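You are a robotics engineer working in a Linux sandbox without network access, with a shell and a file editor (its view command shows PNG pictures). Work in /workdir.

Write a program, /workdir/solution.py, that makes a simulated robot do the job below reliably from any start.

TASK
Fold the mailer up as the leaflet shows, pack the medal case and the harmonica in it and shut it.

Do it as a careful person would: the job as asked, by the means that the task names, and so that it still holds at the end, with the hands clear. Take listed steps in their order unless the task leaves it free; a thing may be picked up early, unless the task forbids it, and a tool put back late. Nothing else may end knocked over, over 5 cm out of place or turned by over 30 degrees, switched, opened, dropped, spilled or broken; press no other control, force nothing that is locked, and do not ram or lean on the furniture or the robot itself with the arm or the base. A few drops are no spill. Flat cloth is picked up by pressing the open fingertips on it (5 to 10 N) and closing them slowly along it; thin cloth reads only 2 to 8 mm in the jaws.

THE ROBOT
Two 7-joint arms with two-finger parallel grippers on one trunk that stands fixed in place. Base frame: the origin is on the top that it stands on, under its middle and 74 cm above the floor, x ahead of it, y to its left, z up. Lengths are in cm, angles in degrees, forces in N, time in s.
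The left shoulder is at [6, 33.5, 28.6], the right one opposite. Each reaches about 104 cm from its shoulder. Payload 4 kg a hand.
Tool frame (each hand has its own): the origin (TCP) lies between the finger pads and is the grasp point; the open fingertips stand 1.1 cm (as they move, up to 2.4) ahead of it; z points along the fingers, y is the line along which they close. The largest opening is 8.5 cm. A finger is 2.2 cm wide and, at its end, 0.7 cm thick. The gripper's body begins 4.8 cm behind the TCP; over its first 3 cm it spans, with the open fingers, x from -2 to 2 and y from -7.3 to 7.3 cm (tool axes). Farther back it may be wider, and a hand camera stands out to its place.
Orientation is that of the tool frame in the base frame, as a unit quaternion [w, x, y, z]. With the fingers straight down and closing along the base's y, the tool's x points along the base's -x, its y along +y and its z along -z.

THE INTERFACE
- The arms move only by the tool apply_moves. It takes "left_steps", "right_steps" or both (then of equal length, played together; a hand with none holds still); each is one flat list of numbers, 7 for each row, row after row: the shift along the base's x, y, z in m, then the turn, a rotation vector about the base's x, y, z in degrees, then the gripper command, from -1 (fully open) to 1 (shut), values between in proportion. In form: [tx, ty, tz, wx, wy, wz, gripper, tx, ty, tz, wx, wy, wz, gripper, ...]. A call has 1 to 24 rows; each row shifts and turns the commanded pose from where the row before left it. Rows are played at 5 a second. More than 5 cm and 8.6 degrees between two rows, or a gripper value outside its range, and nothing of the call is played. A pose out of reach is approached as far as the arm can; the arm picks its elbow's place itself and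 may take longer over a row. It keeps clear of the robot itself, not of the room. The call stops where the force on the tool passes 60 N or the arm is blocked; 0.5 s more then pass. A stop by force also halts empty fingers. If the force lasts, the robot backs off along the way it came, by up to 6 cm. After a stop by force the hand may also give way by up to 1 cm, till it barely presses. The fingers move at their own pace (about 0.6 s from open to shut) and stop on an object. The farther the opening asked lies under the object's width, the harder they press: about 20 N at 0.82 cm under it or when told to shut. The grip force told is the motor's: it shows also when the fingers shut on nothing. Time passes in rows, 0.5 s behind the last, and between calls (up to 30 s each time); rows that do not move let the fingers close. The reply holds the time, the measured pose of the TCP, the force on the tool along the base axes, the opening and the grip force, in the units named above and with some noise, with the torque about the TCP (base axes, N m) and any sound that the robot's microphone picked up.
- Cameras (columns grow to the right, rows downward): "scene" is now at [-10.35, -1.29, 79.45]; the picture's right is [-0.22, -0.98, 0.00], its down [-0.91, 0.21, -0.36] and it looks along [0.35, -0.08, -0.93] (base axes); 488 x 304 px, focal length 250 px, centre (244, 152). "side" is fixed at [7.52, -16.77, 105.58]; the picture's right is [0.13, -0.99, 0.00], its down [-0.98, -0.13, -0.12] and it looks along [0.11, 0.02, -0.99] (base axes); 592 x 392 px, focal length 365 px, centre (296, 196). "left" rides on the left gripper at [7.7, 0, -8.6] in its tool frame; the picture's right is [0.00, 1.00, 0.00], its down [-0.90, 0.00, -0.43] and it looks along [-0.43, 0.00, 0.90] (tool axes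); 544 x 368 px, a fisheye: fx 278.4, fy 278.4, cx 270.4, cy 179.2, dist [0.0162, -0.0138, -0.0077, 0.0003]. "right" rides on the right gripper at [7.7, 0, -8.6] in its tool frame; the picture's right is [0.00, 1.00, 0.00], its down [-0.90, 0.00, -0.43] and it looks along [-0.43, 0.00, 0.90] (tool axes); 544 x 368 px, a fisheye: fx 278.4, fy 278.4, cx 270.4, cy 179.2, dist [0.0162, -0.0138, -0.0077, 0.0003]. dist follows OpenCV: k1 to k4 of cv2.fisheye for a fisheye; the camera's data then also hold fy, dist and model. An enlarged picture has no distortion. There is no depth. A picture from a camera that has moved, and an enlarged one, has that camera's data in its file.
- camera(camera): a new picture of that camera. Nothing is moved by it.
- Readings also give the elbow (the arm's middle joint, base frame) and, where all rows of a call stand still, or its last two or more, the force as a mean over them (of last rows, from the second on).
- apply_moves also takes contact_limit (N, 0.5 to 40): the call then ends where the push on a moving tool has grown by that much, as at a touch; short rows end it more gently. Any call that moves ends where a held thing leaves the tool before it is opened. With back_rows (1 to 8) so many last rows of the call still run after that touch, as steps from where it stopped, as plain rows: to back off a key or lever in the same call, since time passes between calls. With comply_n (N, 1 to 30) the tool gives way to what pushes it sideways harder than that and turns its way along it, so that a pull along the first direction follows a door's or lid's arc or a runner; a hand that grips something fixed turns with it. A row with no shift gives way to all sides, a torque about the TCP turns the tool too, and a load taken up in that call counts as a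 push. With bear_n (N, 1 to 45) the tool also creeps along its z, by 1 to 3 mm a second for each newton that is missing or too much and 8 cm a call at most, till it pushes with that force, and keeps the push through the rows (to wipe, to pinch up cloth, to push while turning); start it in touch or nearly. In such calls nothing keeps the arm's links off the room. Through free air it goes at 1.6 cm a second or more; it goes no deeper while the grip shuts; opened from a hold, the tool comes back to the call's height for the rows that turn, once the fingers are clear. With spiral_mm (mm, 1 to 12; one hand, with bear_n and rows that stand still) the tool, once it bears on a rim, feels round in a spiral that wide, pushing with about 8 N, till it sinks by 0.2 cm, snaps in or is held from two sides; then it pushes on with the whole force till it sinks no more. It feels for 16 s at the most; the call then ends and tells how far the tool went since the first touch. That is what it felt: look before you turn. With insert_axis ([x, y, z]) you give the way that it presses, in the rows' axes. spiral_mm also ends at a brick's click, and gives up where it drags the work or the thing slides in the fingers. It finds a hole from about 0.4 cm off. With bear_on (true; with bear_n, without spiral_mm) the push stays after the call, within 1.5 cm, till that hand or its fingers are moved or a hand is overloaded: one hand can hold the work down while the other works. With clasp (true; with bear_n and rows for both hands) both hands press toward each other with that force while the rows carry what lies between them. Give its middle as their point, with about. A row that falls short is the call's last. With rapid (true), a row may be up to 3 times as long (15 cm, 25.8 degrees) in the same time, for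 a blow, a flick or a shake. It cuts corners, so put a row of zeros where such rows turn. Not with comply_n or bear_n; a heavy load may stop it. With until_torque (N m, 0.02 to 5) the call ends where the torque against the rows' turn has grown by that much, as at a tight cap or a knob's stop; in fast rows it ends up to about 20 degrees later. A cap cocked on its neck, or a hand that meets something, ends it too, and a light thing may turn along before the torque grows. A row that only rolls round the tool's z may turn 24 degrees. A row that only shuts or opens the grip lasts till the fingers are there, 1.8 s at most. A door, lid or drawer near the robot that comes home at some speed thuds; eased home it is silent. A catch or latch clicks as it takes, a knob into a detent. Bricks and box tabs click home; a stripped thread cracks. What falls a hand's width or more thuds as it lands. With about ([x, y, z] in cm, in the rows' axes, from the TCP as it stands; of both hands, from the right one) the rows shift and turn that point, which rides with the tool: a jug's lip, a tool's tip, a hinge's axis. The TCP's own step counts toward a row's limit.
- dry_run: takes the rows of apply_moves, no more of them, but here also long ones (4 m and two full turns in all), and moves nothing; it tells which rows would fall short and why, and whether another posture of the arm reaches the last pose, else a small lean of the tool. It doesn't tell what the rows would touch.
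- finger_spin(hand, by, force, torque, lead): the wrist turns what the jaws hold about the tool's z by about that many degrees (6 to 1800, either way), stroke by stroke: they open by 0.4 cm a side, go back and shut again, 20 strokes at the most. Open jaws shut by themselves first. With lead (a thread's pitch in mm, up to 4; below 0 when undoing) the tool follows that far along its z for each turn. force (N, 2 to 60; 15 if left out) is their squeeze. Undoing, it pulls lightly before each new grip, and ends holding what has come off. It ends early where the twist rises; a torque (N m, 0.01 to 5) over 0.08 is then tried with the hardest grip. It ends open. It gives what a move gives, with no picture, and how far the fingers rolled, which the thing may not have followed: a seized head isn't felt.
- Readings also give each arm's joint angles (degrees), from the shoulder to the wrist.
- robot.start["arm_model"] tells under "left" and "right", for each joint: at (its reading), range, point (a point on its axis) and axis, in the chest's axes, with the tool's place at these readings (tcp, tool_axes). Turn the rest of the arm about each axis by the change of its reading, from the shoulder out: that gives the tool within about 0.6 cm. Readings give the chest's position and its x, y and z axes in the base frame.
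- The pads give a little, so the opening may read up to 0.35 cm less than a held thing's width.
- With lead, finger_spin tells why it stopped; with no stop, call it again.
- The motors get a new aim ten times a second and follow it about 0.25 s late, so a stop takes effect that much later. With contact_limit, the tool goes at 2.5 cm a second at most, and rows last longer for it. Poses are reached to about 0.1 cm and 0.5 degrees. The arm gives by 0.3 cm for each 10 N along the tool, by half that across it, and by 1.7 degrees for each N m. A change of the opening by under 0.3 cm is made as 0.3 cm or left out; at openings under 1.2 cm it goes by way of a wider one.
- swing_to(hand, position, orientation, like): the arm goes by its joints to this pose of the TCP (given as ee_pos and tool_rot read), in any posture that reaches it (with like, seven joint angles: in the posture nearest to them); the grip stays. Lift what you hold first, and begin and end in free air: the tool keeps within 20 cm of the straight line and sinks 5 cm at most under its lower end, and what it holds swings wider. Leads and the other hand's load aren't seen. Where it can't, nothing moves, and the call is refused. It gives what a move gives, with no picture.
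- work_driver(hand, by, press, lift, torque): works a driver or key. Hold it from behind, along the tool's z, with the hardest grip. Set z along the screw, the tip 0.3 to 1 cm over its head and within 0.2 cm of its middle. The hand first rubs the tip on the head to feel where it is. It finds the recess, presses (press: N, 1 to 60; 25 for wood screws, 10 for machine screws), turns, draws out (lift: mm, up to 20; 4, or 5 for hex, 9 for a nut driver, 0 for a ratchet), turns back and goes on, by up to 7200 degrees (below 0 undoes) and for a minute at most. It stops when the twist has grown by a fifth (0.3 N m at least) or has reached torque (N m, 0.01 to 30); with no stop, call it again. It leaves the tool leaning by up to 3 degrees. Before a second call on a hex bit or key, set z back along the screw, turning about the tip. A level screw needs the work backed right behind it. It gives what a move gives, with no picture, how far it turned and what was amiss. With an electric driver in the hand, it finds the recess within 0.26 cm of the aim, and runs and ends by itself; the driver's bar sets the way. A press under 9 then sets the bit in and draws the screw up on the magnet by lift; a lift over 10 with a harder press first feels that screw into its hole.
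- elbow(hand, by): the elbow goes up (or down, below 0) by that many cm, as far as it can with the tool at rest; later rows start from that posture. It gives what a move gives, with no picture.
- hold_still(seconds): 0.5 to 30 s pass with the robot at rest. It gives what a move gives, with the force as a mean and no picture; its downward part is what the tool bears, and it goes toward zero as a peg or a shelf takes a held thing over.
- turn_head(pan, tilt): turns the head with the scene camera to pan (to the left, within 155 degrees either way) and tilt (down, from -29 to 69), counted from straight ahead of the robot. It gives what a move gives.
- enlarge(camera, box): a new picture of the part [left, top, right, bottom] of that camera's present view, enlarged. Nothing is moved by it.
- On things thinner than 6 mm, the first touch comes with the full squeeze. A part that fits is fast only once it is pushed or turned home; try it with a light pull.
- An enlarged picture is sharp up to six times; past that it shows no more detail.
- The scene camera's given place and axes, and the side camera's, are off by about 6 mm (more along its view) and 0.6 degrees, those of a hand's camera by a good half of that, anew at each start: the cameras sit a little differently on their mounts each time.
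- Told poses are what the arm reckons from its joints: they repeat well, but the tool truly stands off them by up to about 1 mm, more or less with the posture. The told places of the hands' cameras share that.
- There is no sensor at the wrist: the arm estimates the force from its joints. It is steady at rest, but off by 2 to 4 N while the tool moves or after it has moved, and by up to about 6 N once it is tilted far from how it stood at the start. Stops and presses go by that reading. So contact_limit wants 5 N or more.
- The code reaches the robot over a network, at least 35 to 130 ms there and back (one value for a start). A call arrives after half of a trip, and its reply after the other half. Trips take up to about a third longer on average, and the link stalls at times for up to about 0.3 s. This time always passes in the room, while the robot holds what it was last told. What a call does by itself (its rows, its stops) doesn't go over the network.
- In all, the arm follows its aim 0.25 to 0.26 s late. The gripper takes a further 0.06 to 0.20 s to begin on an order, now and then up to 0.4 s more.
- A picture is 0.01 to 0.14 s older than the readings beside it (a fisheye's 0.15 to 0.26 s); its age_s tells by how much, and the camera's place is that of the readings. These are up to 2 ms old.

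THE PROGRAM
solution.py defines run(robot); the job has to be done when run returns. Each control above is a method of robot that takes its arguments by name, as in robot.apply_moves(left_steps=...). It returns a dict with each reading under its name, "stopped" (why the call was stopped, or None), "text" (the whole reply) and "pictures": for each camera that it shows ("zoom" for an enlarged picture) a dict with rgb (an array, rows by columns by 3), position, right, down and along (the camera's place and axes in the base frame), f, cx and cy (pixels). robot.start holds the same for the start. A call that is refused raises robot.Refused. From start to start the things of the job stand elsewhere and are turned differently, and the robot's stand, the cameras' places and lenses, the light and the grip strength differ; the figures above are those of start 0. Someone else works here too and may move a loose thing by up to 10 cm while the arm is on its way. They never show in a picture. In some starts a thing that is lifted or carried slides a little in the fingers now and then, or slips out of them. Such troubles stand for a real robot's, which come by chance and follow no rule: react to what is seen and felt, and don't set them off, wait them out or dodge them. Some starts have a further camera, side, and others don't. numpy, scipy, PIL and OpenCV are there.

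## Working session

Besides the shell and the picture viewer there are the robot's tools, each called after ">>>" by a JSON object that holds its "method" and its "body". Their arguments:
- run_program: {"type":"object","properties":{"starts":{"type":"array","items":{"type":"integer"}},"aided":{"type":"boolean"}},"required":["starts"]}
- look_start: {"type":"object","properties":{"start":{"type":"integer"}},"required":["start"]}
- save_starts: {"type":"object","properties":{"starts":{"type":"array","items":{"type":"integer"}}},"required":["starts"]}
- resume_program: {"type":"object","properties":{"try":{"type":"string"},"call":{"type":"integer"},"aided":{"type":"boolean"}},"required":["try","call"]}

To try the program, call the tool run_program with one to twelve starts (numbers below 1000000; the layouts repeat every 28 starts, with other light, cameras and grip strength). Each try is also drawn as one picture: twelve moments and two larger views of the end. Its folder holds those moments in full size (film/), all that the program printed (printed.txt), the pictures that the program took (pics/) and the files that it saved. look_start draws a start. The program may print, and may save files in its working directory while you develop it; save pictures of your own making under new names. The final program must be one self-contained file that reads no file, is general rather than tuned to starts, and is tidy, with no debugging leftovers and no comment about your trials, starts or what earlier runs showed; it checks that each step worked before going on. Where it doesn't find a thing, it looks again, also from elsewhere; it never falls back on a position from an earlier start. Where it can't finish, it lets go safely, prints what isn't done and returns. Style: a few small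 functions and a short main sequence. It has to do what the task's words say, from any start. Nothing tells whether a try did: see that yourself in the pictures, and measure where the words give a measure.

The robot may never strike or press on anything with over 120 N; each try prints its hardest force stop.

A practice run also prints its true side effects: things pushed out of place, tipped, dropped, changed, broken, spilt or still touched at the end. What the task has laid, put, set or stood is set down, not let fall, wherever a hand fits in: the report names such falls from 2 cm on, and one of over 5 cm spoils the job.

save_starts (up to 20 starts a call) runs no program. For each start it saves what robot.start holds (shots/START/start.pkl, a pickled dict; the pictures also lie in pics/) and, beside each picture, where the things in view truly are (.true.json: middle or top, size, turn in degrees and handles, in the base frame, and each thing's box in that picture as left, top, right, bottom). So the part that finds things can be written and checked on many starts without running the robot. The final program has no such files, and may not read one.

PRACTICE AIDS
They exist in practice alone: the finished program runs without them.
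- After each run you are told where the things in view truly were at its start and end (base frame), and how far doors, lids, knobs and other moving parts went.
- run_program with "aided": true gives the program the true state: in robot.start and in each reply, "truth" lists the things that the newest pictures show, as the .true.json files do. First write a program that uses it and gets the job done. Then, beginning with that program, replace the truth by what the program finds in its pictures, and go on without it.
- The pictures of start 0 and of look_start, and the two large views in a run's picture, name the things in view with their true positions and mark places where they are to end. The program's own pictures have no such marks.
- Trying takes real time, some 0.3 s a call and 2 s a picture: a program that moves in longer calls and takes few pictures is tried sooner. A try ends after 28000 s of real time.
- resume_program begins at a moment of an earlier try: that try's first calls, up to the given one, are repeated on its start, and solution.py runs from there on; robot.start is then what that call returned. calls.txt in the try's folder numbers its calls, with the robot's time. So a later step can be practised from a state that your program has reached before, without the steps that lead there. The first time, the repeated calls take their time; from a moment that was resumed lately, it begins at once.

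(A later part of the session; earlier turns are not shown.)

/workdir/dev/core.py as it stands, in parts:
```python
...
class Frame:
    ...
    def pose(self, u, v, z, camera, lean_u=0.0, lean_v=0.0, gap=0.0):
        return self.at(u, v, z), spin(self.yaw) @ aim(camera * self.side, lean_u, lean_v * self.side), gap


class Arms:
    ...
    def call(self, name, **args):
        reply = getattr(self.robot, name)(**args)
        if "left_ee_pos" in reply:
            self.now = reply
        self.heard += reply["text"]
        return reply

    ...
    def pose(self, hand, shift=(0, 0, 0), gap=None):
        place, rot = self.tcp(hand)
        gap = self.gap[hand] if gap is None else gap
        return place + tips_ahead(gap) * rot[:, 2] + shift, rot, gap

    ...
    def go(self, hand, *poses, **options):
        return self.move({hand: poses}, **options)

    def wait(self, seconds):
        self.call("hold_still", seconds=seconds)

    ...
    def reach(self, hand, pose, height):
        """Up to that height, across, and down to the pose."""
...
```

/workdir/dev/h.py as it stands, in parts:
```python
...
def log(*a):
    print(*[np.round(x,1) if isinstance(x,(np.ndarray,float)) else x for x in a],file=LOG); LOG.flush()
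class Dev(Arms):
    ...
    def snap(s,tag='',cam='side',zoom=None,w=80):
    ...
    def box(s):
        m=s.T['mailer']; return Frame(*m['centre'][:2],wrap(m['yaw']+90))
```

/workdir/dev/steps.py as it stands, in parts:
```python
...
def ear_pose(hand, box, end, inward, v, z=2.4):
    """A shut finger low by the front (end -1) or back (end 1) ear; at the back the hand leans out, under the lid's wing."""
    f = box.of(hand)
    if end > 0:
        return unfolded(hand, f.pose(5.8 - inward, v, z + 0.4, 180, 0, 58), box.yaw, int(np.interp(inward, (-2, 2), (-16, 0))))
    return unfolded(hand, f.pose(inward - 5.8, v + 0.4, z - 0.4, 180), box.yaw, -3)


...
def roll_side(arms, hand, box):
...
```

>>> {"method": "resume_program", "body": {"try": "024_start19", "call": 19, "aided": true}}

```text
start 19: the program ran to its end; ended at 225 s after 126 calls; force stops 0; side effects: kb box is still touched; kb box right inner is still touched; kb box left side is still touched; picture: runs/042_start19/film.png
truly, at the start (base frame, cm): mailer middle [20.2, -0.4, 0.2], turned 63.0 degrees; medal case middle [16.4, -39.7, 1.0], turned -122.0 degrees; mailer inside top [19.9, -0.2, 0.3], turned 63.0 degrees; harmonica middle [28.0, 41.8, 1.0], turned 156.0 degrees; mailer right front ear middle [33.2, 5.8, 0.2], turned to -0.0 degrees (shut 90.0, open 0.0); mailer right inner wall middle [29.1, 16.8, 0.2], turned to 0.0 degrees (shut 90.0, open 0.0); mailer right wall top middle [27.5, 13.8, 0.2], turned to 0.0 degrees (shut 90.0, open 0.0); mailer right outer wall middle [25.9, 10.7, 0.2], turned to -0.0 degrees (shut 90.0, open 0.0); mailer front wall middle [28.0, -4.4, 0.2], turned to 0.0 degrees (shut 90.0, open 0.0); mailer right back ear middle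 [17.8, 13.8, 0.2], turned to 0.0 degrees (shut 90.0, open 0.0); fan vane middle [-1.5, -78.7, 3.0], turned -90.0 degrees; fan vane middle [-1.5, -66.3, 3.0], turned 90.0 degrees; mailer back wall middle [12.4, 3.6, 0.2], turned to -0.0 degrees (shut 90.0, open 0.0); mailer right lid wing middle [9.5, 16.9, 0.2], turned to 0.0 degrees (shut 90.0, open 0.0)
truly, at the end (base frame, cm): mailer middle [21.3, 3.4, 0.2], turned -74.0 degrees; medal case middle [16.4, -39.7, 1.0], turned -122.0 degrees; mailer inside top [21.7, 3.5, 0.3], turned -74.0 degrees; harmonica middle [28.0, 41.8, 1.0], turned 156.0 degrees; mailer right inner wall middle [23.4, -4.2, 4.1], turned to 120.4 degrees (shut 90.0, open 0.0); mailer right wall top middle [23.7, -5.4, 6.7], turned to 39.4 degrees (shut 90.0, open 0.0); mailer right outer wall middle [23.8, -5.6, 3.3], turned to 90.0 degrees (shut 90.0, open 0.0); mailer right front ear middle [20.2, -6.3, 3.5], turned to 89.6 degrees (shut 90.0, open 0.0); mailer left outer wall middle [17.9, 15.4, 0.1], turned to -0.1 degrees (shut 90.0, open 0.0); mailer left front ear middle [12.1, 12.7, 3.1], turned to -4.6 degrees (shut 90.0, open 0.0); mailer left wall top middle [17.0, 18.8, 0.1], turned to 0.9 degrees (shut 90.0, open 0.0); mailer left back ear middle [24.4, 16.2, 3.1], turned to -4.4 degrees (shut 90.0, open 0.0); mailer right lid wing middle [30.9, -4.9, 11.9], turned to 0.1 degrees (shut 90.0, open 0.0); mailer front wall middle [15.3, 1.7, 3.2], turned to 80.4 degrees (shut 90.0, open 0.0); mailer left inner wall middle [16.0, 22.1, 0.2], turned to -0.0 degrees (shut 90.0, open 0.0); mailer back wall middle [27.3, 5.1, 3.3], turned to 78.6 degrees (shut 90.0, open 0.0)
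truly, parts that move: mailer right front ear turns from 90 (shut) to 0 (open) degrees: -0 at the start, -16.2 to 106.5 on the way, 89.6 at the end; mailer right inner wall turns from 90 (shut) to 0 (open) degrees: 0 at the start, 0 to 126.6 on the way, 120.4 at the end; mailer right wall top turns from 90 (shut) to 0 (open) degrees: 0 at the start, -2.1 to 39.4 on the way, 39.4 at the end; mailer right outer wall turns from 90 (shut) to 0 (open) degrees: -0 at the start, -0.1 to 92.7 on the way, 90 at the end; mailer front wall turns from 90 (shut) to 0 (open) degrees: 0 at the start, 0 to 143.8 on the way, 80.4 at the end; mailer right back ear turns from 90 (shut) to 0 (open) degrees: 0 at the start, -16.8 to 156.4 on the way, 89.5 at the end; mailer back wall turns from 90 (shut) to 0 (open) degrees: -0 at the start, -0 to 143.7 on the way, 78.6 at the end; mailer right lid wing turns from 90 (shut) to 0 (open) degrees: 0 at the start, 0 to 0.1 on the way, 0.1 at the end
```

```bash
cd /workdir && dev/lg
```

```text
#7 SNAP FW FW=85 LFE=-5 RFE=-5 box=(21.3, 3.0, 0.2, 15.0, 0) rF[-1, 1, 0] g3.5
#18 SNAP over BW=140 LBE=-5 D=11 RBE=-5 RIW=1 RWT=-1 TF=1 box=(21.2, 3.0, 0.2, 15.0, 0) lF[0, 4, 21] g0.0
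#22 SNAP BW BW=85 LBE=-4 D=10 RBE=-4 lF[2, 2, 2] g0.0
#23 t=105 r[26.3, -15.9, 0.7] F[-1, 1, 0] g5.9 j43,31,4,140,-14,9,-101 sw-1 stopped in row 1 (right hand): the held thing left the tool; the commanded pose is now the measured one
#32 SNAP held LWT=1 lF[2, 2, 38] g8.6
#38 SNAP ear85 RBE=86 rF[1, -4, 2] g0.0
#41 SNAP ear155 BW=74 RBE=156 rF[-1, -2, 2] g0.0
#45 SNAP ear RBE=93 rF[0, -1, 2] g0.0
#48 SNAP pressed RBE=94 rF[-1, -2, 10] g0.0
#51 SNAP off RBE=93 rF[1, 0, 1] g0.0
#57 SNAP ear85 BW=76 FW=92 RFE=82 RWT=0 box=(21.3, 3.0, 0.2, 15.0, 0) rF[-3, -16, 10] g0.0
#60 SNAP ear155 FW=76 RBE=92 box=(21.4, 3.4, 0.2, 16.0, 0) rF[1, 2, 3] g0.0
#64 SNAP ear FW=75 RFE=96 RIW=0 box=(21.4, 3.3, 0.2, 16.0, 0) rF[-1, 1, 2] g0.0
#67 SNAP pressed FW=80 RFE=106 rF[4, 3, 15] g0.0
#70 SNAP off FW=79 RFE=98 rF[0, 2, 0] g0.0
#71 t=182
#78 SNAP p1 RIW=45 RWT=3 box=(21.3, 3.4, 0.2, 16.0, 0) rF[2, -14, 14] g4.2
#81 SNAP p2 RIW=11 RWT=-2 rF[1, 0, 2] g4.0
#84 SNAP p3 RIW=54 ROW=4 RWT=13 rF[0, -4, 2] g4.0
#87 SNAP p4 RIW=24 ROW=1 RWT=1 rF[0, 2, 2] g4.0
#93 SNAP up RIW=40 ROW=6 RWT=7 rF[1, -2, 2] g0.0
#96 SNAP up RIW=52 ROW=17 RWT=13 rF[1, -1, 1] g0.0
#99 SNAP up RIW=64 ROW=38 RWT=12 rF[2, -1, 2] g0.5
#102 SNAP up ROW=63 rF[1, 1, 4] g2.7
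#105 SNAP up RIW=66 ROW=83 rF[1, 0, 4] g4.2
#108 SNAP (95, 11.3) RBE=100 RIW=82 ROW=93 rF[1, -2, 4] g6.2
#111 SNAP (110, 10.6) RBE=97 RIW=98 ROW=92 rF[1, 1, 4] g5.7
#114 SNAP (150, 9.55) FW=80 RBE=90 RIW=127 ROW=90 rF[-2, 5, 9] g3.1
#115 t=219 r[23.4, -4.4, 3.4] F[2, -1, 3] g2.7 j60,28,-7,134,38,16,94 sw4 stopped in row 2 (right hand): the held thing left the tool; the commanded pose is now the measured one
#117 SNAP (170, 9.5) RIW=124 rF[2, -1, 3] g2.7
#120 SNAP (180, 9.45) BW=77 rF[-2, 9, 12] g2.0
#123 SNAP pinched BW=78 rF[0, 4, 7] g1.3
#126 SNAP open BW=79 RIW=120 rF[0, 3, 4] g3.0
```

```bash
cd /workdir && cat > dev/t.py <<'E'
def run(robot):
    s=Dev(robot); s.gap.update(left=8.5,right=0); s.quiet=False
    s.snap('0'); s.wait(1); log(s.pose('right')[0], s.now['right_wrist_force'],s.now['right_ft_torque'])
    log([(n,t['centre'],t.get('now')) for n,t in s.T.items() if 'front' in n])
    p=s.pose('right')[0]
    s.snap('z',zoom=p,w=45); s.snap('z',cam='scene',zoom=p,w=45); s.snap('r',cam='right'); s.snap('l',cam='left')
    log([(n,t['centre'],t.get('now')) for n,t in s.T.items() if 'front' in n])
E
dev/mk steps t; sed -n 82,88p runs/042*/calls.txt
```

```text
82 175.3 s camera
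83 175.3 s camera
84 178.9 s apply_moves
85 179.0 s camera
86 179.1 s camera
87 180.4 s apply_moves
88 180.5 s camera
```

>>> {"method": "resume_program", "body": {"try": "042_start19", "call": 84, "aided": true}}

```text
start 19: the program ran to its end; ended at 181 s after 9 calls; force stops 0; side effects: kb box is still touched; kb box left side is still touched; kb box right front ear is still touched; picture: runs/043_start19/film.png
truly, at the start (base frame, cm): mailer middle [20.2, -0.4, 0.2], turned 63.0 degrees; medal case middle [16.4, -39.7, 1.0], turned -122.0 degrees; mailer inside top [19.9, -0.2, 0.3], turned 63.0 degrees; harmonica middle [28.0, 41.8, 1.0], turned 156.0 degrees; mailer right front ear middle [33.2, 5.8, 0.2], turned to -0.0 degrees (shut 90.0, open 0.0); mailer right inner wall middle [29.1, 16.8, 0.2], turned to 0.0 degrees (shut 90.0, open 0.0); mailer right wall top middle [27.5, 13.8, 0.2], turned to 0.0 degrees (shut 90.0, open 0.0); mailer right outer wall middle [25.9, 10.7, 0.2], turned to -0.0 degrees (shut 90.0, open 0.0); mailer front wall middle [28.0, -4.4, 0.2], turned to 0.0 degrees (shut 90.0, open 0.0); mailer right back ear middle [17.8, 13.8, 0.2], turned to 0.0 degrees (shut 90.0, open 0.0); fan vane middle [-1.5, -78.7, 3.0], turned -90.0 degrees; fan vane middle [-1.5, -66.3, 3.0], turned 90.0 degrees; mailer back wall middle [12.4, 3.6, 0.2], turned to -0.0 degrees (shut 90.0, open 0.0); mailer right lid wing middle [9.5, 16.9, 0.2], turned to 0.0 degrees (shut 90.0, open 0.0)
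truly, at the end (base frame, cm): mailer middle [21.4, 3.3, 0.2], turned -74.0 degrees; medal case middle [16.4, -39.7, 1.0], turned -122.0 degrees; mailer inside top [21.7, 3.4, 0.3], turned -74.0 degrees; harmonica middle [28.0, 41.8, 1.0], turned 156.0 degrees; mailer left outer wall middle [18.0, 15.4, 0.1], turned to -0.1 degrees (shut 90.0, open 0.0); mailer right front ear middle [19.9, -5.7, 3.5], turned to 106.7 degrees (shut 90.0, open 0.0); mailer left front ear middle [12.1, 12.7, 3.1], turned to -4.6 degrees (shut 90.0, open 0.0); mailer left wall top middle [17.0, 18.7, 0.1], turned to 0.8 degrees (shut 90.0, open 0.0); mailer right back ear middle [27.6, -4.1, 3.7], turned to 92.5 degrees (shut 90.0, open 0.0); mailer right outer wall middle [24.8, -8.7, 0.2], turned to 0.0 degrees (shut 90.0, open 0.0); mailer left back ear middle [24.6, 16.2, 3.0], turned to -4.4 degrees (shut 90.0, open 0.0); mailer front wall middle [15.4, 1.7, 3.2], turned to 80.0 degrees (shut 90.0, open 0.0); mailer left inner wall middle [16.1, 22.0, 0.2], turned to -0.0 degrees (shut 90.0, open 0.0); mailer right wall top middle [25.7, -12.0, 0.2], turned to -0.2 degrees (shut 90.0, open 0.0); mailer right lid wing middle [31.6, -4.7, 11.8], turned to 0.1 degrees (shut 90.0, open 0.0); mailer back wall middle [27.6, 5.1, 3.2], turned to 75.6 degrees (shut 90.0, open 0.0)
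truly, parts that move: mailer right front ear turns from 90 (shut) to 0 (open) degrees: -0 at the start, -16.2 to 164.9 on the way, 106.7 at the end; mailer right inner wall turns from 90 (shut) to 0 (open) degrees: 0 at the start, 0 to 0.7 on the way, 0.5 at the end; mailer right wall top turns from 90 (shut) to 0 (open) degrees: 0 at the start, -0.6 to 0.1 on the way, -0.2 at the end; mailer right outer wall turns from 90 (shut) to 0 (open) degrees: -0 at the start, -0 to 0.2 on the way, 0 at the end; mailer front wall turns from 90 (shut) to 0 (open) degrees: 0 at the start, 0 to 143.8 on the way, 80 at the end; mailer right back ear turns from 90 (shut) to 0 (open) degrees: 0 at the start, -16.8 to 156.4 on the way, 92.5 at the end; mailer back wall turns from 90 (shut) to 0 (open) degrees: -0 at the start, -0 to 143.7 on the way, 75.6 at the end; mailer right lid wing turns from 90 (shut) to 0 (open) degrees: 0 at the start, 0 to 0.1 on the way, 0.1 at the end
```

```bash
cd /workdir && dev/lg; ls runs/043*/pics; dev/mont -w 600 zoom right left
```

```text
#2 SNAP 0 BW=76 FW=80 LBE=-4 LFE=-5 LWT=1 RBE=92 RFE=106 box=(21.4, 3.3, 0.2, 16.0, 0)
#3 t=181
[21.3 -6.   5.6] [0.7, 2.3, 3.4] [-0.22, 0.04, 0.02]
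[('mailer left front ear', [12.1, 12.7, 3.1], -4.6), ('mailer right front ear', [19.9, -5.7, 3.6], 105.7), ('mailer front wall', [15.4, 1.7, 3.2], 80.0)]
#5 SNAP z RFE=107
#7 SNAP z 
#8 SNAP r 
#9 SNAP l 
[('mailer left front ear', [12.1, 12.7, 3.1], -4.6), ('mailer right front ear', [19.9, -5.7, 3.5], 106.7), ('mailer front wall', [15.4, 1.7, 3.2], 80.0)]
108_side.json
108_side.png
109_scene.json
109_scene.png
111_side.json
111_side.png
112_zoom.json
112_zoom.png
113_scene.json
113_scene.png
114_zoom.json
114_zoom.png
115_right.json
115_right.png
116_left.json
116_left.png
/workdir/runs/043_start19 4
```

View /workdir/v/a.png

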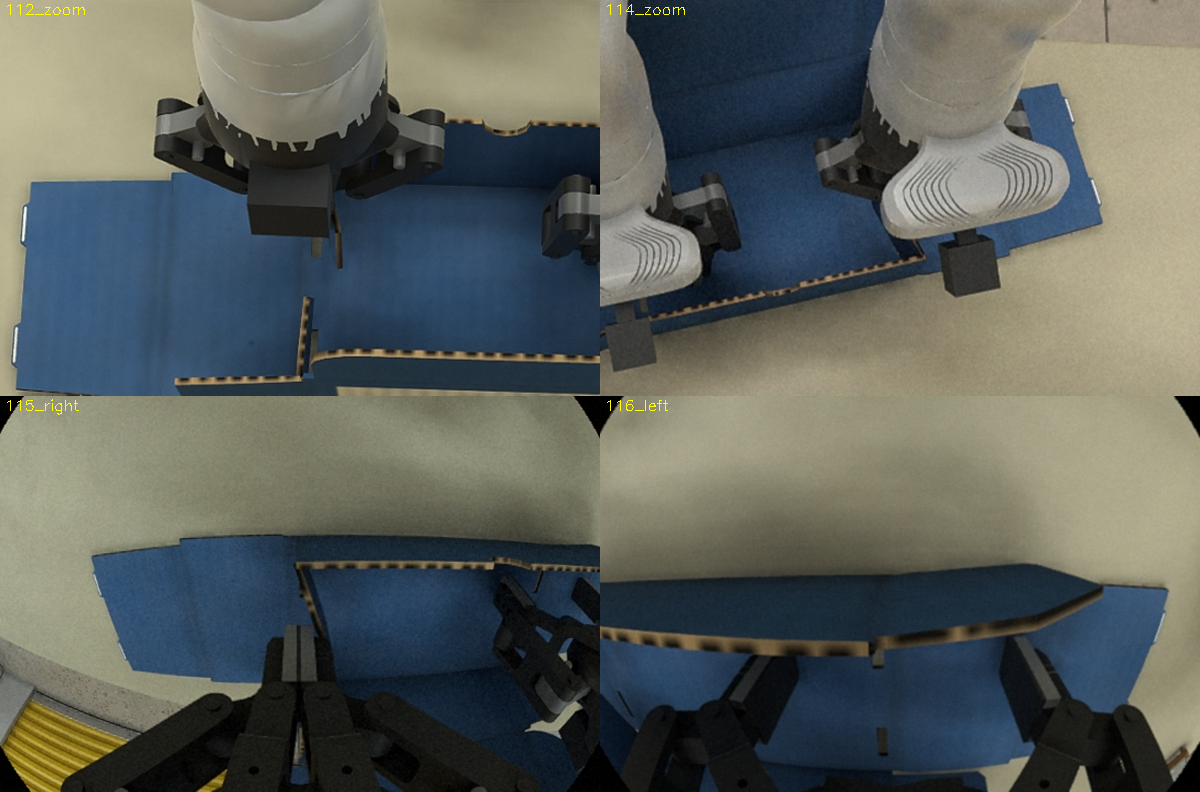

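```bash
cd /workdir && cat > dev/t.py <<'E'
def run(robot):
    s=Dev(robot); s.gap.update(left=8.5,right=0); s.quiet=True
    s.snap('0'); b=s.box(); P=lambda d,v,z: ear_pose('right',b,-1,d,v,z+.4)
    s.go('right',P(3.4,12,8),P(3.2,8.3,8),P(3.2,8.3,8))
    for z in (7.4,7.1,6.8,6.5,6.2,5.9,5.6,6.2,6.8,7.5):
        s.go('right',*[P(3.2,8.3,z)]*3,go_on=True); s.snap(f"{z} {s.pose('right')[0][2]:.2f}"); s.call('camera',camera='right')
E
dev/mk steps t
```

```text
(no output)
```

>>> {"method": "resume_program", "body": {"try": "042_start19", "call": 83, "aided": true}}

```text
start 19: the program ran to its end; ended at 191 s after 43 calls; force stops 0; side effects: kb box is still touched; kb box left side is still touched; picture: runs/044_start19/film.png
truly, at the start (base frame, cm): mailer middle [20.2, -0.4, 0.2], turned 63.0 degrees; medal case middle [16.4, -39.7, 1.0], turned -122.0 degrees; mailer inside top [19.9, -0.2, 0.3], turned 63.0 degrees; harmonica middle [28.0, 41.8, 1.0], turned 156.0 degrees; mailer right front ear middle [33.2, 5.8, 0.2], turned to -0.0 degrees (shut 90.0, open 0.0); mailer right inner wall middle [29.1, 16.8, 0.2], turned to 0.0 degrees (shut 90.0, open 0.0); mailer right wall top middle [27.5, 13.8, 0.2], turned to 0.0 degrees (shut 90.0, open 0.0); mailer right outer wall middle [25.9, 10.7, 0.2], turned to -0.0 degrees (shut 90.0, open 0.0); mailer front wall middle [28.0, -4.4, 0.2], turned to 0.0 degrees (shut 90.0, open 0.0); mailer right back ear middle [17.8, 13.8, 0.2], turned to 0.0 degrees (shut 90.0, open 0.0); fan vane middle [-1.5, -78.7, 3.0], turned -90.0 degrees; fan vane middle [-1.5, -66.3, 3.0], turned 90.0 degrees; mailer back wall middle [12.4, 3.6, 0.2], turned to -0.0 degrees (shut 90.0,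 open 0.0); mailer right lid wing middle [9.5, 16.9, 0.2], turned to 0.0 degrees (shut 90.0, open 0.0)
truly, at the end (base frame, cm): mailer middle [21.3, 3.3, 0.2], turned -74.0 degrees; medal case middle [16.4, -39.7, 1.0], turned -122.0 degrees; mailer inside top [21.7, 3.4, 0.3], turned -74.0 degrees; harmonica middle [28.0, 41.8, 1.0], turned 156.0 degrees; mailer left outer wall middle [18.0, 15.4, 0.1], turned to -0.1 degrees (shut 90.0, open 0.0); mailer left front ear middle [11.8, 12.6, 3.0], turned to -4.6 degrees (shut 90.0, open 0.0); mailer right front ear middle [19.8, -6.2, 3.7], turned to 95.4 degrees (shut 90.0, open 0.0); mailer left wall top middle [17.0, 18.7, 0.1], turned to 0.8 degrees (shut 90.0, open 0.0); mailer left back ear middle [24.6, 16.2, 3.0], turned to -4.4 degrees (shut 90.0, open 0.0); mailer left inner wall middle [16.1, 22.0, 0.2], turned to -0.0 degrees (shut 90.0, open 0.0); mailer front wall middle [15.1, 1.6, 3.2], turned to 74.9 degrees (shut 90.0, open 0.0); mailer right lid wing middle [31.6, -4.7, 11.8], turned to 0.1 degrees (shut 90.0, open 0.0); mailer right outer wall middle [24.7, -8.7, 0.2], turned to 0.0 degrees (shut 90.0, open 0.0); mailer right wall top middle [25.7, -12.1, 0.2], turned to -0.2 degrees (shut 90.0, open 0.0); mailer back wall middle [27.5, 5.1, 3.2], turned to 75.6 degrees (shut 90.0, open 0.0); mailer lid middle [28.7, 5.4, 11.7], turned to 9.9 degrees (shut 90.0, open 0.0)
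truly, parts that move: mailer right front ear turns from 90 (shut) to 0 (open) degrees: -0 at the start, -16.2 to 164.9 on the way, 95.4 at the end; mailer right inner wall turns from 90 (shut) to 0 (open) degrees: 0 at the start, 0 to 0.7 on the way, 0.5 at the end; mailer right wall top turns from 90 (shut) to 0 (open) degrees: 0 at the start, -0.6 to 0.1 on the way, -0.2 at the end; mailer right outer wall turns from 90 (shut) to 0 (open) degrees: -0 at the start, -0 to 0.2 on the way, 0 at the end; mailer front wall turns from 90 (shut) to 0 (open) degrees: 0 at the start, 0 to 143.8 on the way, 74.9 at the end; mailer right back ear turns from 90 (shut) to 0 (open) degrees: 0 at the start, -16.8 to 156.4 on the way, 92.5 at the end; mailer back wall turns from 90 (shut) to 0 (open) degrees: -0 at the start, -0 to 143.7 on the way, 75.6 at the end; mailer right lid wing turns from 90 (shut) to 0 (open) degrees: 0 at the start, 0 to 0.1 on the way, 0.1 at the end
```

```bash
cd /workdir && dev/lg
```

```text
#2 SNAP 0 BW=76 FW=75 LBE=-4 LFE=-5 LWT=1 RBE=92 RFE=96 box=(21.4, 3.3, 0.2, 16.0, 0)
#6 SNAP 7.4 7.45 D=10 rF[2, -1, 1] g0.0
#10 SNAP 7.1 7.12  rF[1, 1, 1] g0.0
#14 SNAP 6.8 6.83  rF[1, 2, 1] g0.0
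#18 SNAP 6.5 6.51  rF[1, 1, 2] g0.0
#22 SNAP 6.2 6.38 RFE=95 rF[1, 3, 6] g0.0
#26 SNAP 5.9 6.29 FW=77 RFE=98 rF[3, 3, 10] g0.0
#30 SNAP 5.6 6.20 FW=79 RFE=99 rF[4, 3, 16] g0.0
#34 SNAP 6.2 6.35 FW=75 RFE=96 rF[1, 1, 5] g0.0
#38 SNAP 6.8 6.80 RFE=95 box=(21.3, 3.3, 0.2, 16.0, 0) rF[0, 1, 1] g0.0
#42 SNAP 7.5 7.56  rF[1, -1, 1] g0.0
```

```bash
cd /workdir && cat > dev/t.py <<'E'
def run(robot):
    s=Dev(robot); s.gap.update(left=8.5,right=0); s.quiet=True
    s.snap('0'); b=s.box(); P=lambda d,v,z: ear_pose('right',b,-1,d,v,z+.4)
    s.go('right',P(3.4,12,8),P(2.2,8.4,8),P(2.2,8.4,8))
    for hold in (0,8):
        s.go('right',P(2.2,8.4,6.3),P(2.2,8.4,6.3),P(4,8.4,5.75),P(4,8.4,5.75),step=.5,go_on=True); s.snap('dragged')
        if hold: s.wait(hold)
        s.go('right',P(4,8.4,8),P(2.2,8.4,8)); s.snap('off')
    P=lambda d,v,z: ear_pose('right',b,1,d,v,z+.3)
    s.reach('right',P(2.2,16,8),13)
    s.go('right',P(2.2,8.0,8),P(2.2,8.0,8))
    for hold in (0,8):
        s.go('right',P(2.2,8,6.3),P(2.2,8,6.3),P(4,8,5.75),P(4,8,5.75),step=.5,go_on=True); s.snap('dragged')
        if hold: s.wait(hold)
        s.go('right',P(4,8,8),P(2.2,8,8)); s.snap('off')
    s.go('right',P(2.2,16,8)); s.snap('away')
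    roll_side(s,'right',s.box())
E
dev/mk steps t
```

```text
(no output)
```

>>> {"method": "resume_program", "body": {"try": "042_start19", "call": 83, "aided": true}}

```text
start 19: the program ran to its end; ended at 262 s after 91 calls; force stops 0; side effects: kb box is still touched; kb box right inner is still touched; kb box left side is still touched; picture: runs/045_start19/film.png
truly, at the start (base frame, cm): mailer middle [20.2, -0.4, 0.2], turned 63.0 degrees; medal case middle [16.4, -39.7, 1.0], turned -122.0 degrees; mailer inside top [19.9, -0.2, 0.3], turned 63.0 degrees; harmonica middle [28.0, 41.8, 1.0], turned 156.0 degrees; mailer right front ear middle [33.2, 5.8, 0.2], turned to -0.0 degrees (shut 90.0, open 0.0); mailer right inner wall middle [29.1, 16.8, 0.2], turned to 0.0 degrees (shut 90.0, open 0.0); mailer right wall top middle [27.5, 13.8, 0.2], turned to 0.0 degrees (shut 90.0, open 0.0); mailer right outer wall middle [25.9, 10.7, 0.2], turned to -0.0 degrees (shut 90.0, open 0.0); mailer front wall middle [28.0, -4.4, 0.2], turned to 0.0 degrees (shut 90.0, open 0.0); mailer right back ear middle [17.8, 13.8, 0.2], turned to 0.0 degrees (shut 90.0, open 0.0); fan vane middle [-1.5, -78.7, 3.0], turned -90.0 degrees; fan vane middle [-1.5, -66.3, 3.0], turned 90.0 degrees; mailer back wall middle [12.4, 3.6, 0.2], turned to -0.0 degrees (shut 90.0, open 0.0); mailer right lid wing middle [9.5, 16.9, 0.2], turned to 0.0 degrees (shut 90.0, open 0.0)
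truly, at the end (base frame, cm): mailer middle [21.3, 3.4, 0.2], turned -74.0 degrees; medal case middle [16.4, -39.7, 1.0], turned -122.0 degrees; mailer inside top [21.7, 3.5, 0.3], turned -74.0 degrees; harmonica middle [28.0, 41.8, 1.0], turned 156.0 degrees; mailer right inner wall middle [23.5, -4.4, 3.9], turned to 119.0 degrees (shut 90.0, open 0.0); mailer right outer wall middle [23.8, -5.6, 3.3], turned to 90.0 degrees (shut 90.0, open 0.0); mailer right wall top middle [23.7, -5.3, 6.7], turned to 47.0 degrees (shut 90.0, open 0.0); mailer right front ear middle [20.4, -6.2, 3.4], turned to 90.0 degrees (shut 90.0, open 0.0); mailer left outer wall middle [17.9, 15.4, 0.1], turned to -0.1 degrees (shut 90.0, open 0.0); mailer right back ear middle [27.3, -4.3, 3.5], turned to 89.6 degrees (shut 90.0, open 0.0); mailer left front ear middle [12.3, 12.8, 3.1], turned to -4.5 degrees (shut 90.0, open 0.0); mailer left wall top middle [17.0, 18.8, 0.1], turned to 0.9 degrees (shut 90.0, open 0.0); mailer left back ear middle [24.3, 16.2, 3.1], turned to -4.3 degrees (shut 90.0, open 0.0); mailer right lid wing middle [30.6, -4.9, 11.9], turned to 0.1 degrees (shut 90.0, open 0.0); mailer front wall middle [15.6, 1.8, 3.3], turned to 85.1 degrees (shut 90.0, open 0.0); mailer left inner wall middle [16.0, 22.1, 0.2], turned to -0.0 degrees (shut 90.0, open 0.0)
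truly, parts that move: mailer right front ear turns from 90 (shut) to 0 (open) degrees: -0 at the start, -0 to 98 on the way, 90 at the end; mailer right inner wall turns from 90 (shut) to 0 (open) degrees: 0 at the start, 0 to 129.5 on the way, 119 at the end; mailer right wall top turns from 90 (shut) to 0 (open) degrees: 0 at the start, -2.6 to 56.8 on the way, 47 at the end; mailer right outer wall turns from 90 (shut) to 0 (open) degrees: -0 at the start, -0.1 to 90.9 on the way, 90 at the end; mailer front wall turns from 90 (shut) to 0 (open) degrees: 0 at the start, 0 to 92.4 on the way, 85.1 at the end; mailer right back ear turns from 90 (shut) to 0 (open) degrees: 0 at the start, 0 to 92.8 on the way, 89.6 at the end; mailer back wall turns from 90 (shut) to 0 (open) degrees: -0 at the start, -0 to 78.4 on the way, 78.4 at the end; mailer right lid wing turns from 90 (shut) to 0 (open) degrees: 0 at the start, 0 to 0.1 on the way, 0.1 at the end
```

```bash
cd /workdir && dev/lg
```

```text
#2 SNAP 0 BW=76 FW=75 LBE=-4 LFE=-5 LWT=1 RBE=92 RFE=96 box=(21.4, 3.3, 0.2, 16.0, 0)
#6 SNAP dragged FW=92 RFE=98 rF[0, 2, 7] g0.0
#9 SNAP off FW=85 RFE=95 rF[1, 1, 2] g0.0
#12 SNAP dragged FW=92 RFE=96 rF[-5, 0, 16] g0.0
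#16 SNAP off FW=85 rF[2, 1, 1] g0.0
#23 SNAP dragged D=10 RBE=93 rF[0, 0, 2] g0.0
#26 SNAP off  rF[0, -3, 0] g0.0
#29 SNAP dragged BW=78 RBE=92 rF[0, 0, 3] g0.0
#33 SNAP off  rF[0, -2, 2] g0.0
#36 SNAP away  rF[1, 0, 1] g0.0
#43 SNAP p1 RIW=45 RWT=3 box=(21.3, 3.4, 0.2, 16.0, 0) rF[4, -16, 16] g4.3
#46 SNAP p2 RIW=11 RWT=-3 rF[0, 0, 2] g4.0
#49 SNAP p3 RIW=54 ROW=4 RWT=13 rF[0, -3, 2] g4.1
#52 SNAP p4 RIW=24 ROW=1 RWT=1 rF[0, 2, 3] g4.0
#58 SNAP up RIW=41 ROW=6 RWT=7 rF[1, -1, 0] g0.0
#61 SNAP up RIW=50 ROW=18 RWT=12 rF[1, -2, 0] g0.0
#64 SNAP up RIW=62 ROW=40 RWT=13 rF[-1, 0, 1] g0.5
#67 SNAP up RIW=63 ROW=64 RWT=12 rF[2, 0, 2] g2.7
#70 SNAP up LFE=-4 RIW=64 ROW=84 RWT=11 rF[0, 0, 4] g4.2
#73 SNAP (95, 11.3) RBE=93 RFE=98 RIW=84 ROW=91 RWT=13 rF[0, -1, 4] g6.1
#76 SNAP (110, 10.6) RIW=99 RWT=11 rF[0, 1, 3] g5.6
#79 SNAP (150, 9.55) RBE=90 RFE=92 RIW=130 ROW=90 RWT=17 rF[1, 4, 3] g3.0
#82 SNAP (170, 9.5) RFE=90 RIW=125 RWT=39 rF[0, 7, 9] g1.8
#83 t=258 r[23.5, -5.1, 2.7] F[-1, 2, 3] g1.3 j59,28,-6,134,40,15,92 sw4 stopped in row 1 (right hand): the held thing left the tool; the commanded pose is now the measured one
#85 SNAP (180, 9.45) RIW=124 RWT=50 rF[-1, 2, 3] g1.3
#88 SNAP pinched RIW=123 RWT=57 rF[-3, 6, 2] g0.9
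#91 SNAP open RIW=119 RWT=47 rF[-1, 2, 0] g3.0
```

```bash
cd /workdir && ls && ls dev && cat dev/core.py
```

```text
dev
pics
runs
shots
solution.py
start0
v
cam.py
core.py
e1.py
e10.py
e11.py
e2.py
e3.py
e4.py
e5.py
e6.py
e7.py
e8.py
e9.py
geo.py
h.py
lg
mk
model.py
mont
ortho.py
steps.py
t.py
xlib.py
import numpy as np
from scipy.spatial.transform import Rotation

SIDE = {"left": 1, "right": -1}
OTHER = {"left": "right", "right": "left"}
UP = np.array([0.0, 0.0, 1.0])
OPEN = 8.5


class Trouble(Exception):
    pass


def vec(*a):
    return np.array(a, float)


def spin(deg):
    return Rotation.from_euler("z", deg, degrees=True).as_matrix()


def wrap(deg):
    return (deg + 180) % 360 - 180


def azimuth(way):
    return np.degrees(np.arctan2(way[1], way[0]))


def aim(camera, lean_x=0.0, lean_y=0.0):
    """Fingers down, the camera toward that azimuth, the wrist leaning toward x and y."""
    lean = Rotation.from_rotvec([-lean_y, lean_x, 0], degrees=True).as_matrix()
    return lean @ spin(camera) @ np.diag([1.0, -1.0, -1.0])


def tips_ahead(gap):
    return 2.4 - 5.715 * (1 - np.sqrt(1 - ((max(gap, 0) / 2 - 0.62) / 5.715) ** 2))


def shoulder(hand):
    return vec(6, 33.5 * SIDE[hand], 28.6)


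def stretch(hand, tip, rot):
    return np.linalg.norm(tip - 33.0 * rot[:, 2] - shoulder(hand))


def easy(hand, tip, rot):
    """Whether the elbow need neither fold too tightly nor pass over the shoulder."""
    return stretch(hand, tip, rot) > 26.5 and stretch(hand, tip - 42 * UP, rot) > 37


def unfolded(hand, pose, yaw=0.0, least=0):
    """The pose, tipped toward that azimuth just so far that the arm takes it easily."""
    tip, rot, gap = pose
    axis = np.cross(spin(yaw)[:, 0], rot[:, 2])
    for deg in range(least, 40):
        tipped = Rotation.from_rotvec(deg * axis / np.linalg.norm(axis), degrees=True).as_matrix() @ rot
        if easy(hand, tip, tipped):
            break
    return tip + UP * 1.1 * abs(tipped[2, 0]), tipped, gap


def between(a, b, share):
    turn = Rotation.from_matrix(b[1] @ a[1].T).as_rotvec()
    return a[0] + share * (b[0] - a[0]), Rotation.from_rotvec(share * turn).as_matrix() @ a[1], a[2] + share * (b[2] - a[2])


class Frame:
    """A place on the table; side -1 mirrors it, so that one path serves both hands."""

    def __init__(self, x, y, yaw, side=1):
        self.x, self.y, self.yaw, self.side = x, y, yaw, side

    def of(self, hand):
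        return Frame(self.x, self.y, self.yaw, SIDE[hand])

    def at(self, u, v, z=0.0):
        return vec(self.x, self.y, 0) + spin(self.yaw) @ vec(u, v * self.side, z)

    def beyond(self, u, v, turn=0.0):
        return Frame(*self.at(u, v)[:2], wrap(self.yaw + turn * self.side), self.side)

    def pose(self, u, v, z, camera, lean_u=0.0, lean_v=0.0, gap=0.0):
        return self.at(u, v, z), spin(self.yaw) @ aim(camera * self.side, lean_u, lean_v * self.side), gap


class Arms:
    """Moves the hands along lists of poses: (middle of the fingertips, orientation, opening)."""

    def __init__(self, robot):
        self.robot, self.now = robot, robot.start
        self.gap = {h: robot.start[h + "_finger_gap"] for h in SIDE}
        self.sent = {}
        self.heard = ""

    def call(self, name, **args):
        reply = getattr(self.robot, name)(**args)
        if "left_ee_pos" in reply:
            self.now = reply
        self.heard += reply["text"]
        return reply

    def tcp(self, hand):
        w, x, y, z = self.now[hand + "_tool_rot"]
        return vec(*self.now[hand + "_ee_pos"]), Rotation.from_quat([x, y, z, w]).as_matrix()

    def pose(self, hand, shift=(0, 0, 0), gap=None):
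        place, rot = self.tcp(hand)
        gap = self.gap[hand] if gap is None else gap
        return place + tips_ahead(gap) * rot[:, 2] + shift, rot, gap

    def rows(self, paths, step, turn, go_on):
        last = {h: self.sent[h] if go_on and h in self.sent else self.tcp(h) for h in paths}
        gaps, rows = dict(self.gap), {h: [] for h in paths}
        for poses in zip(*paths.values()):
            legs = {}
            for hand, (tip, rot, gap) in zip(paths, poses):
                place = tip - tips_ahead(gap) * rot[:, 2]
                legs[hand] = (place - last[hand][0], Rotation.from_matrix(rot @ last[hand][1].T).as_rotvec(degrees=True), gap)
                last[hand] = place, rot
            n = int(max(max(np.linalg.norm(d) / step, np.linalg.norm(w) / turn) for d, w, _ in legs.values())) + 1
            for hand, (d, w, gap) in legs.items():
                grips = np.clip(1 - 2 * np.linspace(gaps[hand], gap, n + 1)[1:] / OPEN, -1, 1)
                rows[hand] += [[*d / n / 100, *w / n, g] for g in grips]
                gaps[hand] = gap
        return rows, last

    def move(self, paths, step=3.5, turn=8.0, go_on=False, **options):
        """True if the whole way was gone."""
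        rows, last = self.rows(paths, step, turn, go_on)
        self.sent = {}
        for first in range(0, len(next(iter(rows.values()))), 24):
            part = {h: r[first:first + 24] for h, r in rows.items()}
            reply = self.call("apply_moves", **{h + "_steps": np.ravel(r).tolist() for h, r in part.items()}, **options)
            self.gap.update({h: OPEN * (1 - r[-1][6]) / 2 for h, r in part.items()})
            if reply["stopped"] or "out of reach" in reply["text"]:
                return False
        if "bear_n" not in options:
            self.sent = last
        return True

    def go(self, hand, *poses, **options):
        return self.move({hand: poses}, **options)

    def wait(self, seconds):
        self.call("hold_still", seconds=seconds)

    def press(self, hand, force):
        self.go(hand, *[self.pose(hand)] * 6, bear_n=force, bear_on=True)

    def camera_azimuth(self, hand, rot):
        """Counted from the middle of the wrist's range, so that no roll passes the joint's end."""
        return wrap(np.degrees(np.arctan2(rot[1, 0] + rot[0, 1], rot[0, 0] - rot[1, 1])) + 65 * SIDE[hand])

    def glide(self, hand, *corners, exact=True):
        """Through free air, in short legs, each tipped away from the shoulder where it must be."""
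        way = []
        for p, q in zip((self.pose(hand), *corners), corners):
            count = int(max(np.linalg.norm(q[0] - p[0]) / 4, np.degrees(Rotation.from_matrix(q[1] @ p[1].T).magnitude()) / 7.5)) + 1
            way += [between(p, q, (i + 1) / count) for i in range(count)]
        away = [azimuth(p[0] - shoulder(hand)) for p in way]
        way = [p if easy(hand, *p[:2]) else unfolded(hand, p, a) for p, a in zip(way, away)]
        return self.go(hand, *way[:-1], corners[-1] if exact else way[-1], step=4.8, turn=8.5)

    def reach(self, hand, pose, height):
        """Up to that height, across, and down to the pose."""
        first, last = ((np.append(p[0][:2], max(height, p[0][2])), p[1], p[2]) for p in (self.pose(hand), pose))
        a, b = (self.camera_azimuth(hand, p[1]) for p in (first, last))
        middle = (first[0] + last[0]) / 2, aim((a + b) / 2 - 65 * SIDE[hand]), pose[2]
        self.glide(hand, first, middle, exact=False)
        self.call("elbow", hand=hand, by=40)
        return self.glide(hand, last, pose)

    def lift(self, hand):
        self.go(hand, self.pose(hand, 1.5 * UP))

    def rest(self, hand, height=9):
        self.lift(hand)
        home = Frame(0, 0, 0).of(hand).pose(31, 38, 8, -90, gap=self.gap[hand])
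        self.reach(hand, home, height)

    def hold(self, hand, pose, height, force=28):
        self.reach(hand, (pose[0] + 0.5 * UP, *pose[1:]), height)
        self.press(hand, force)
```

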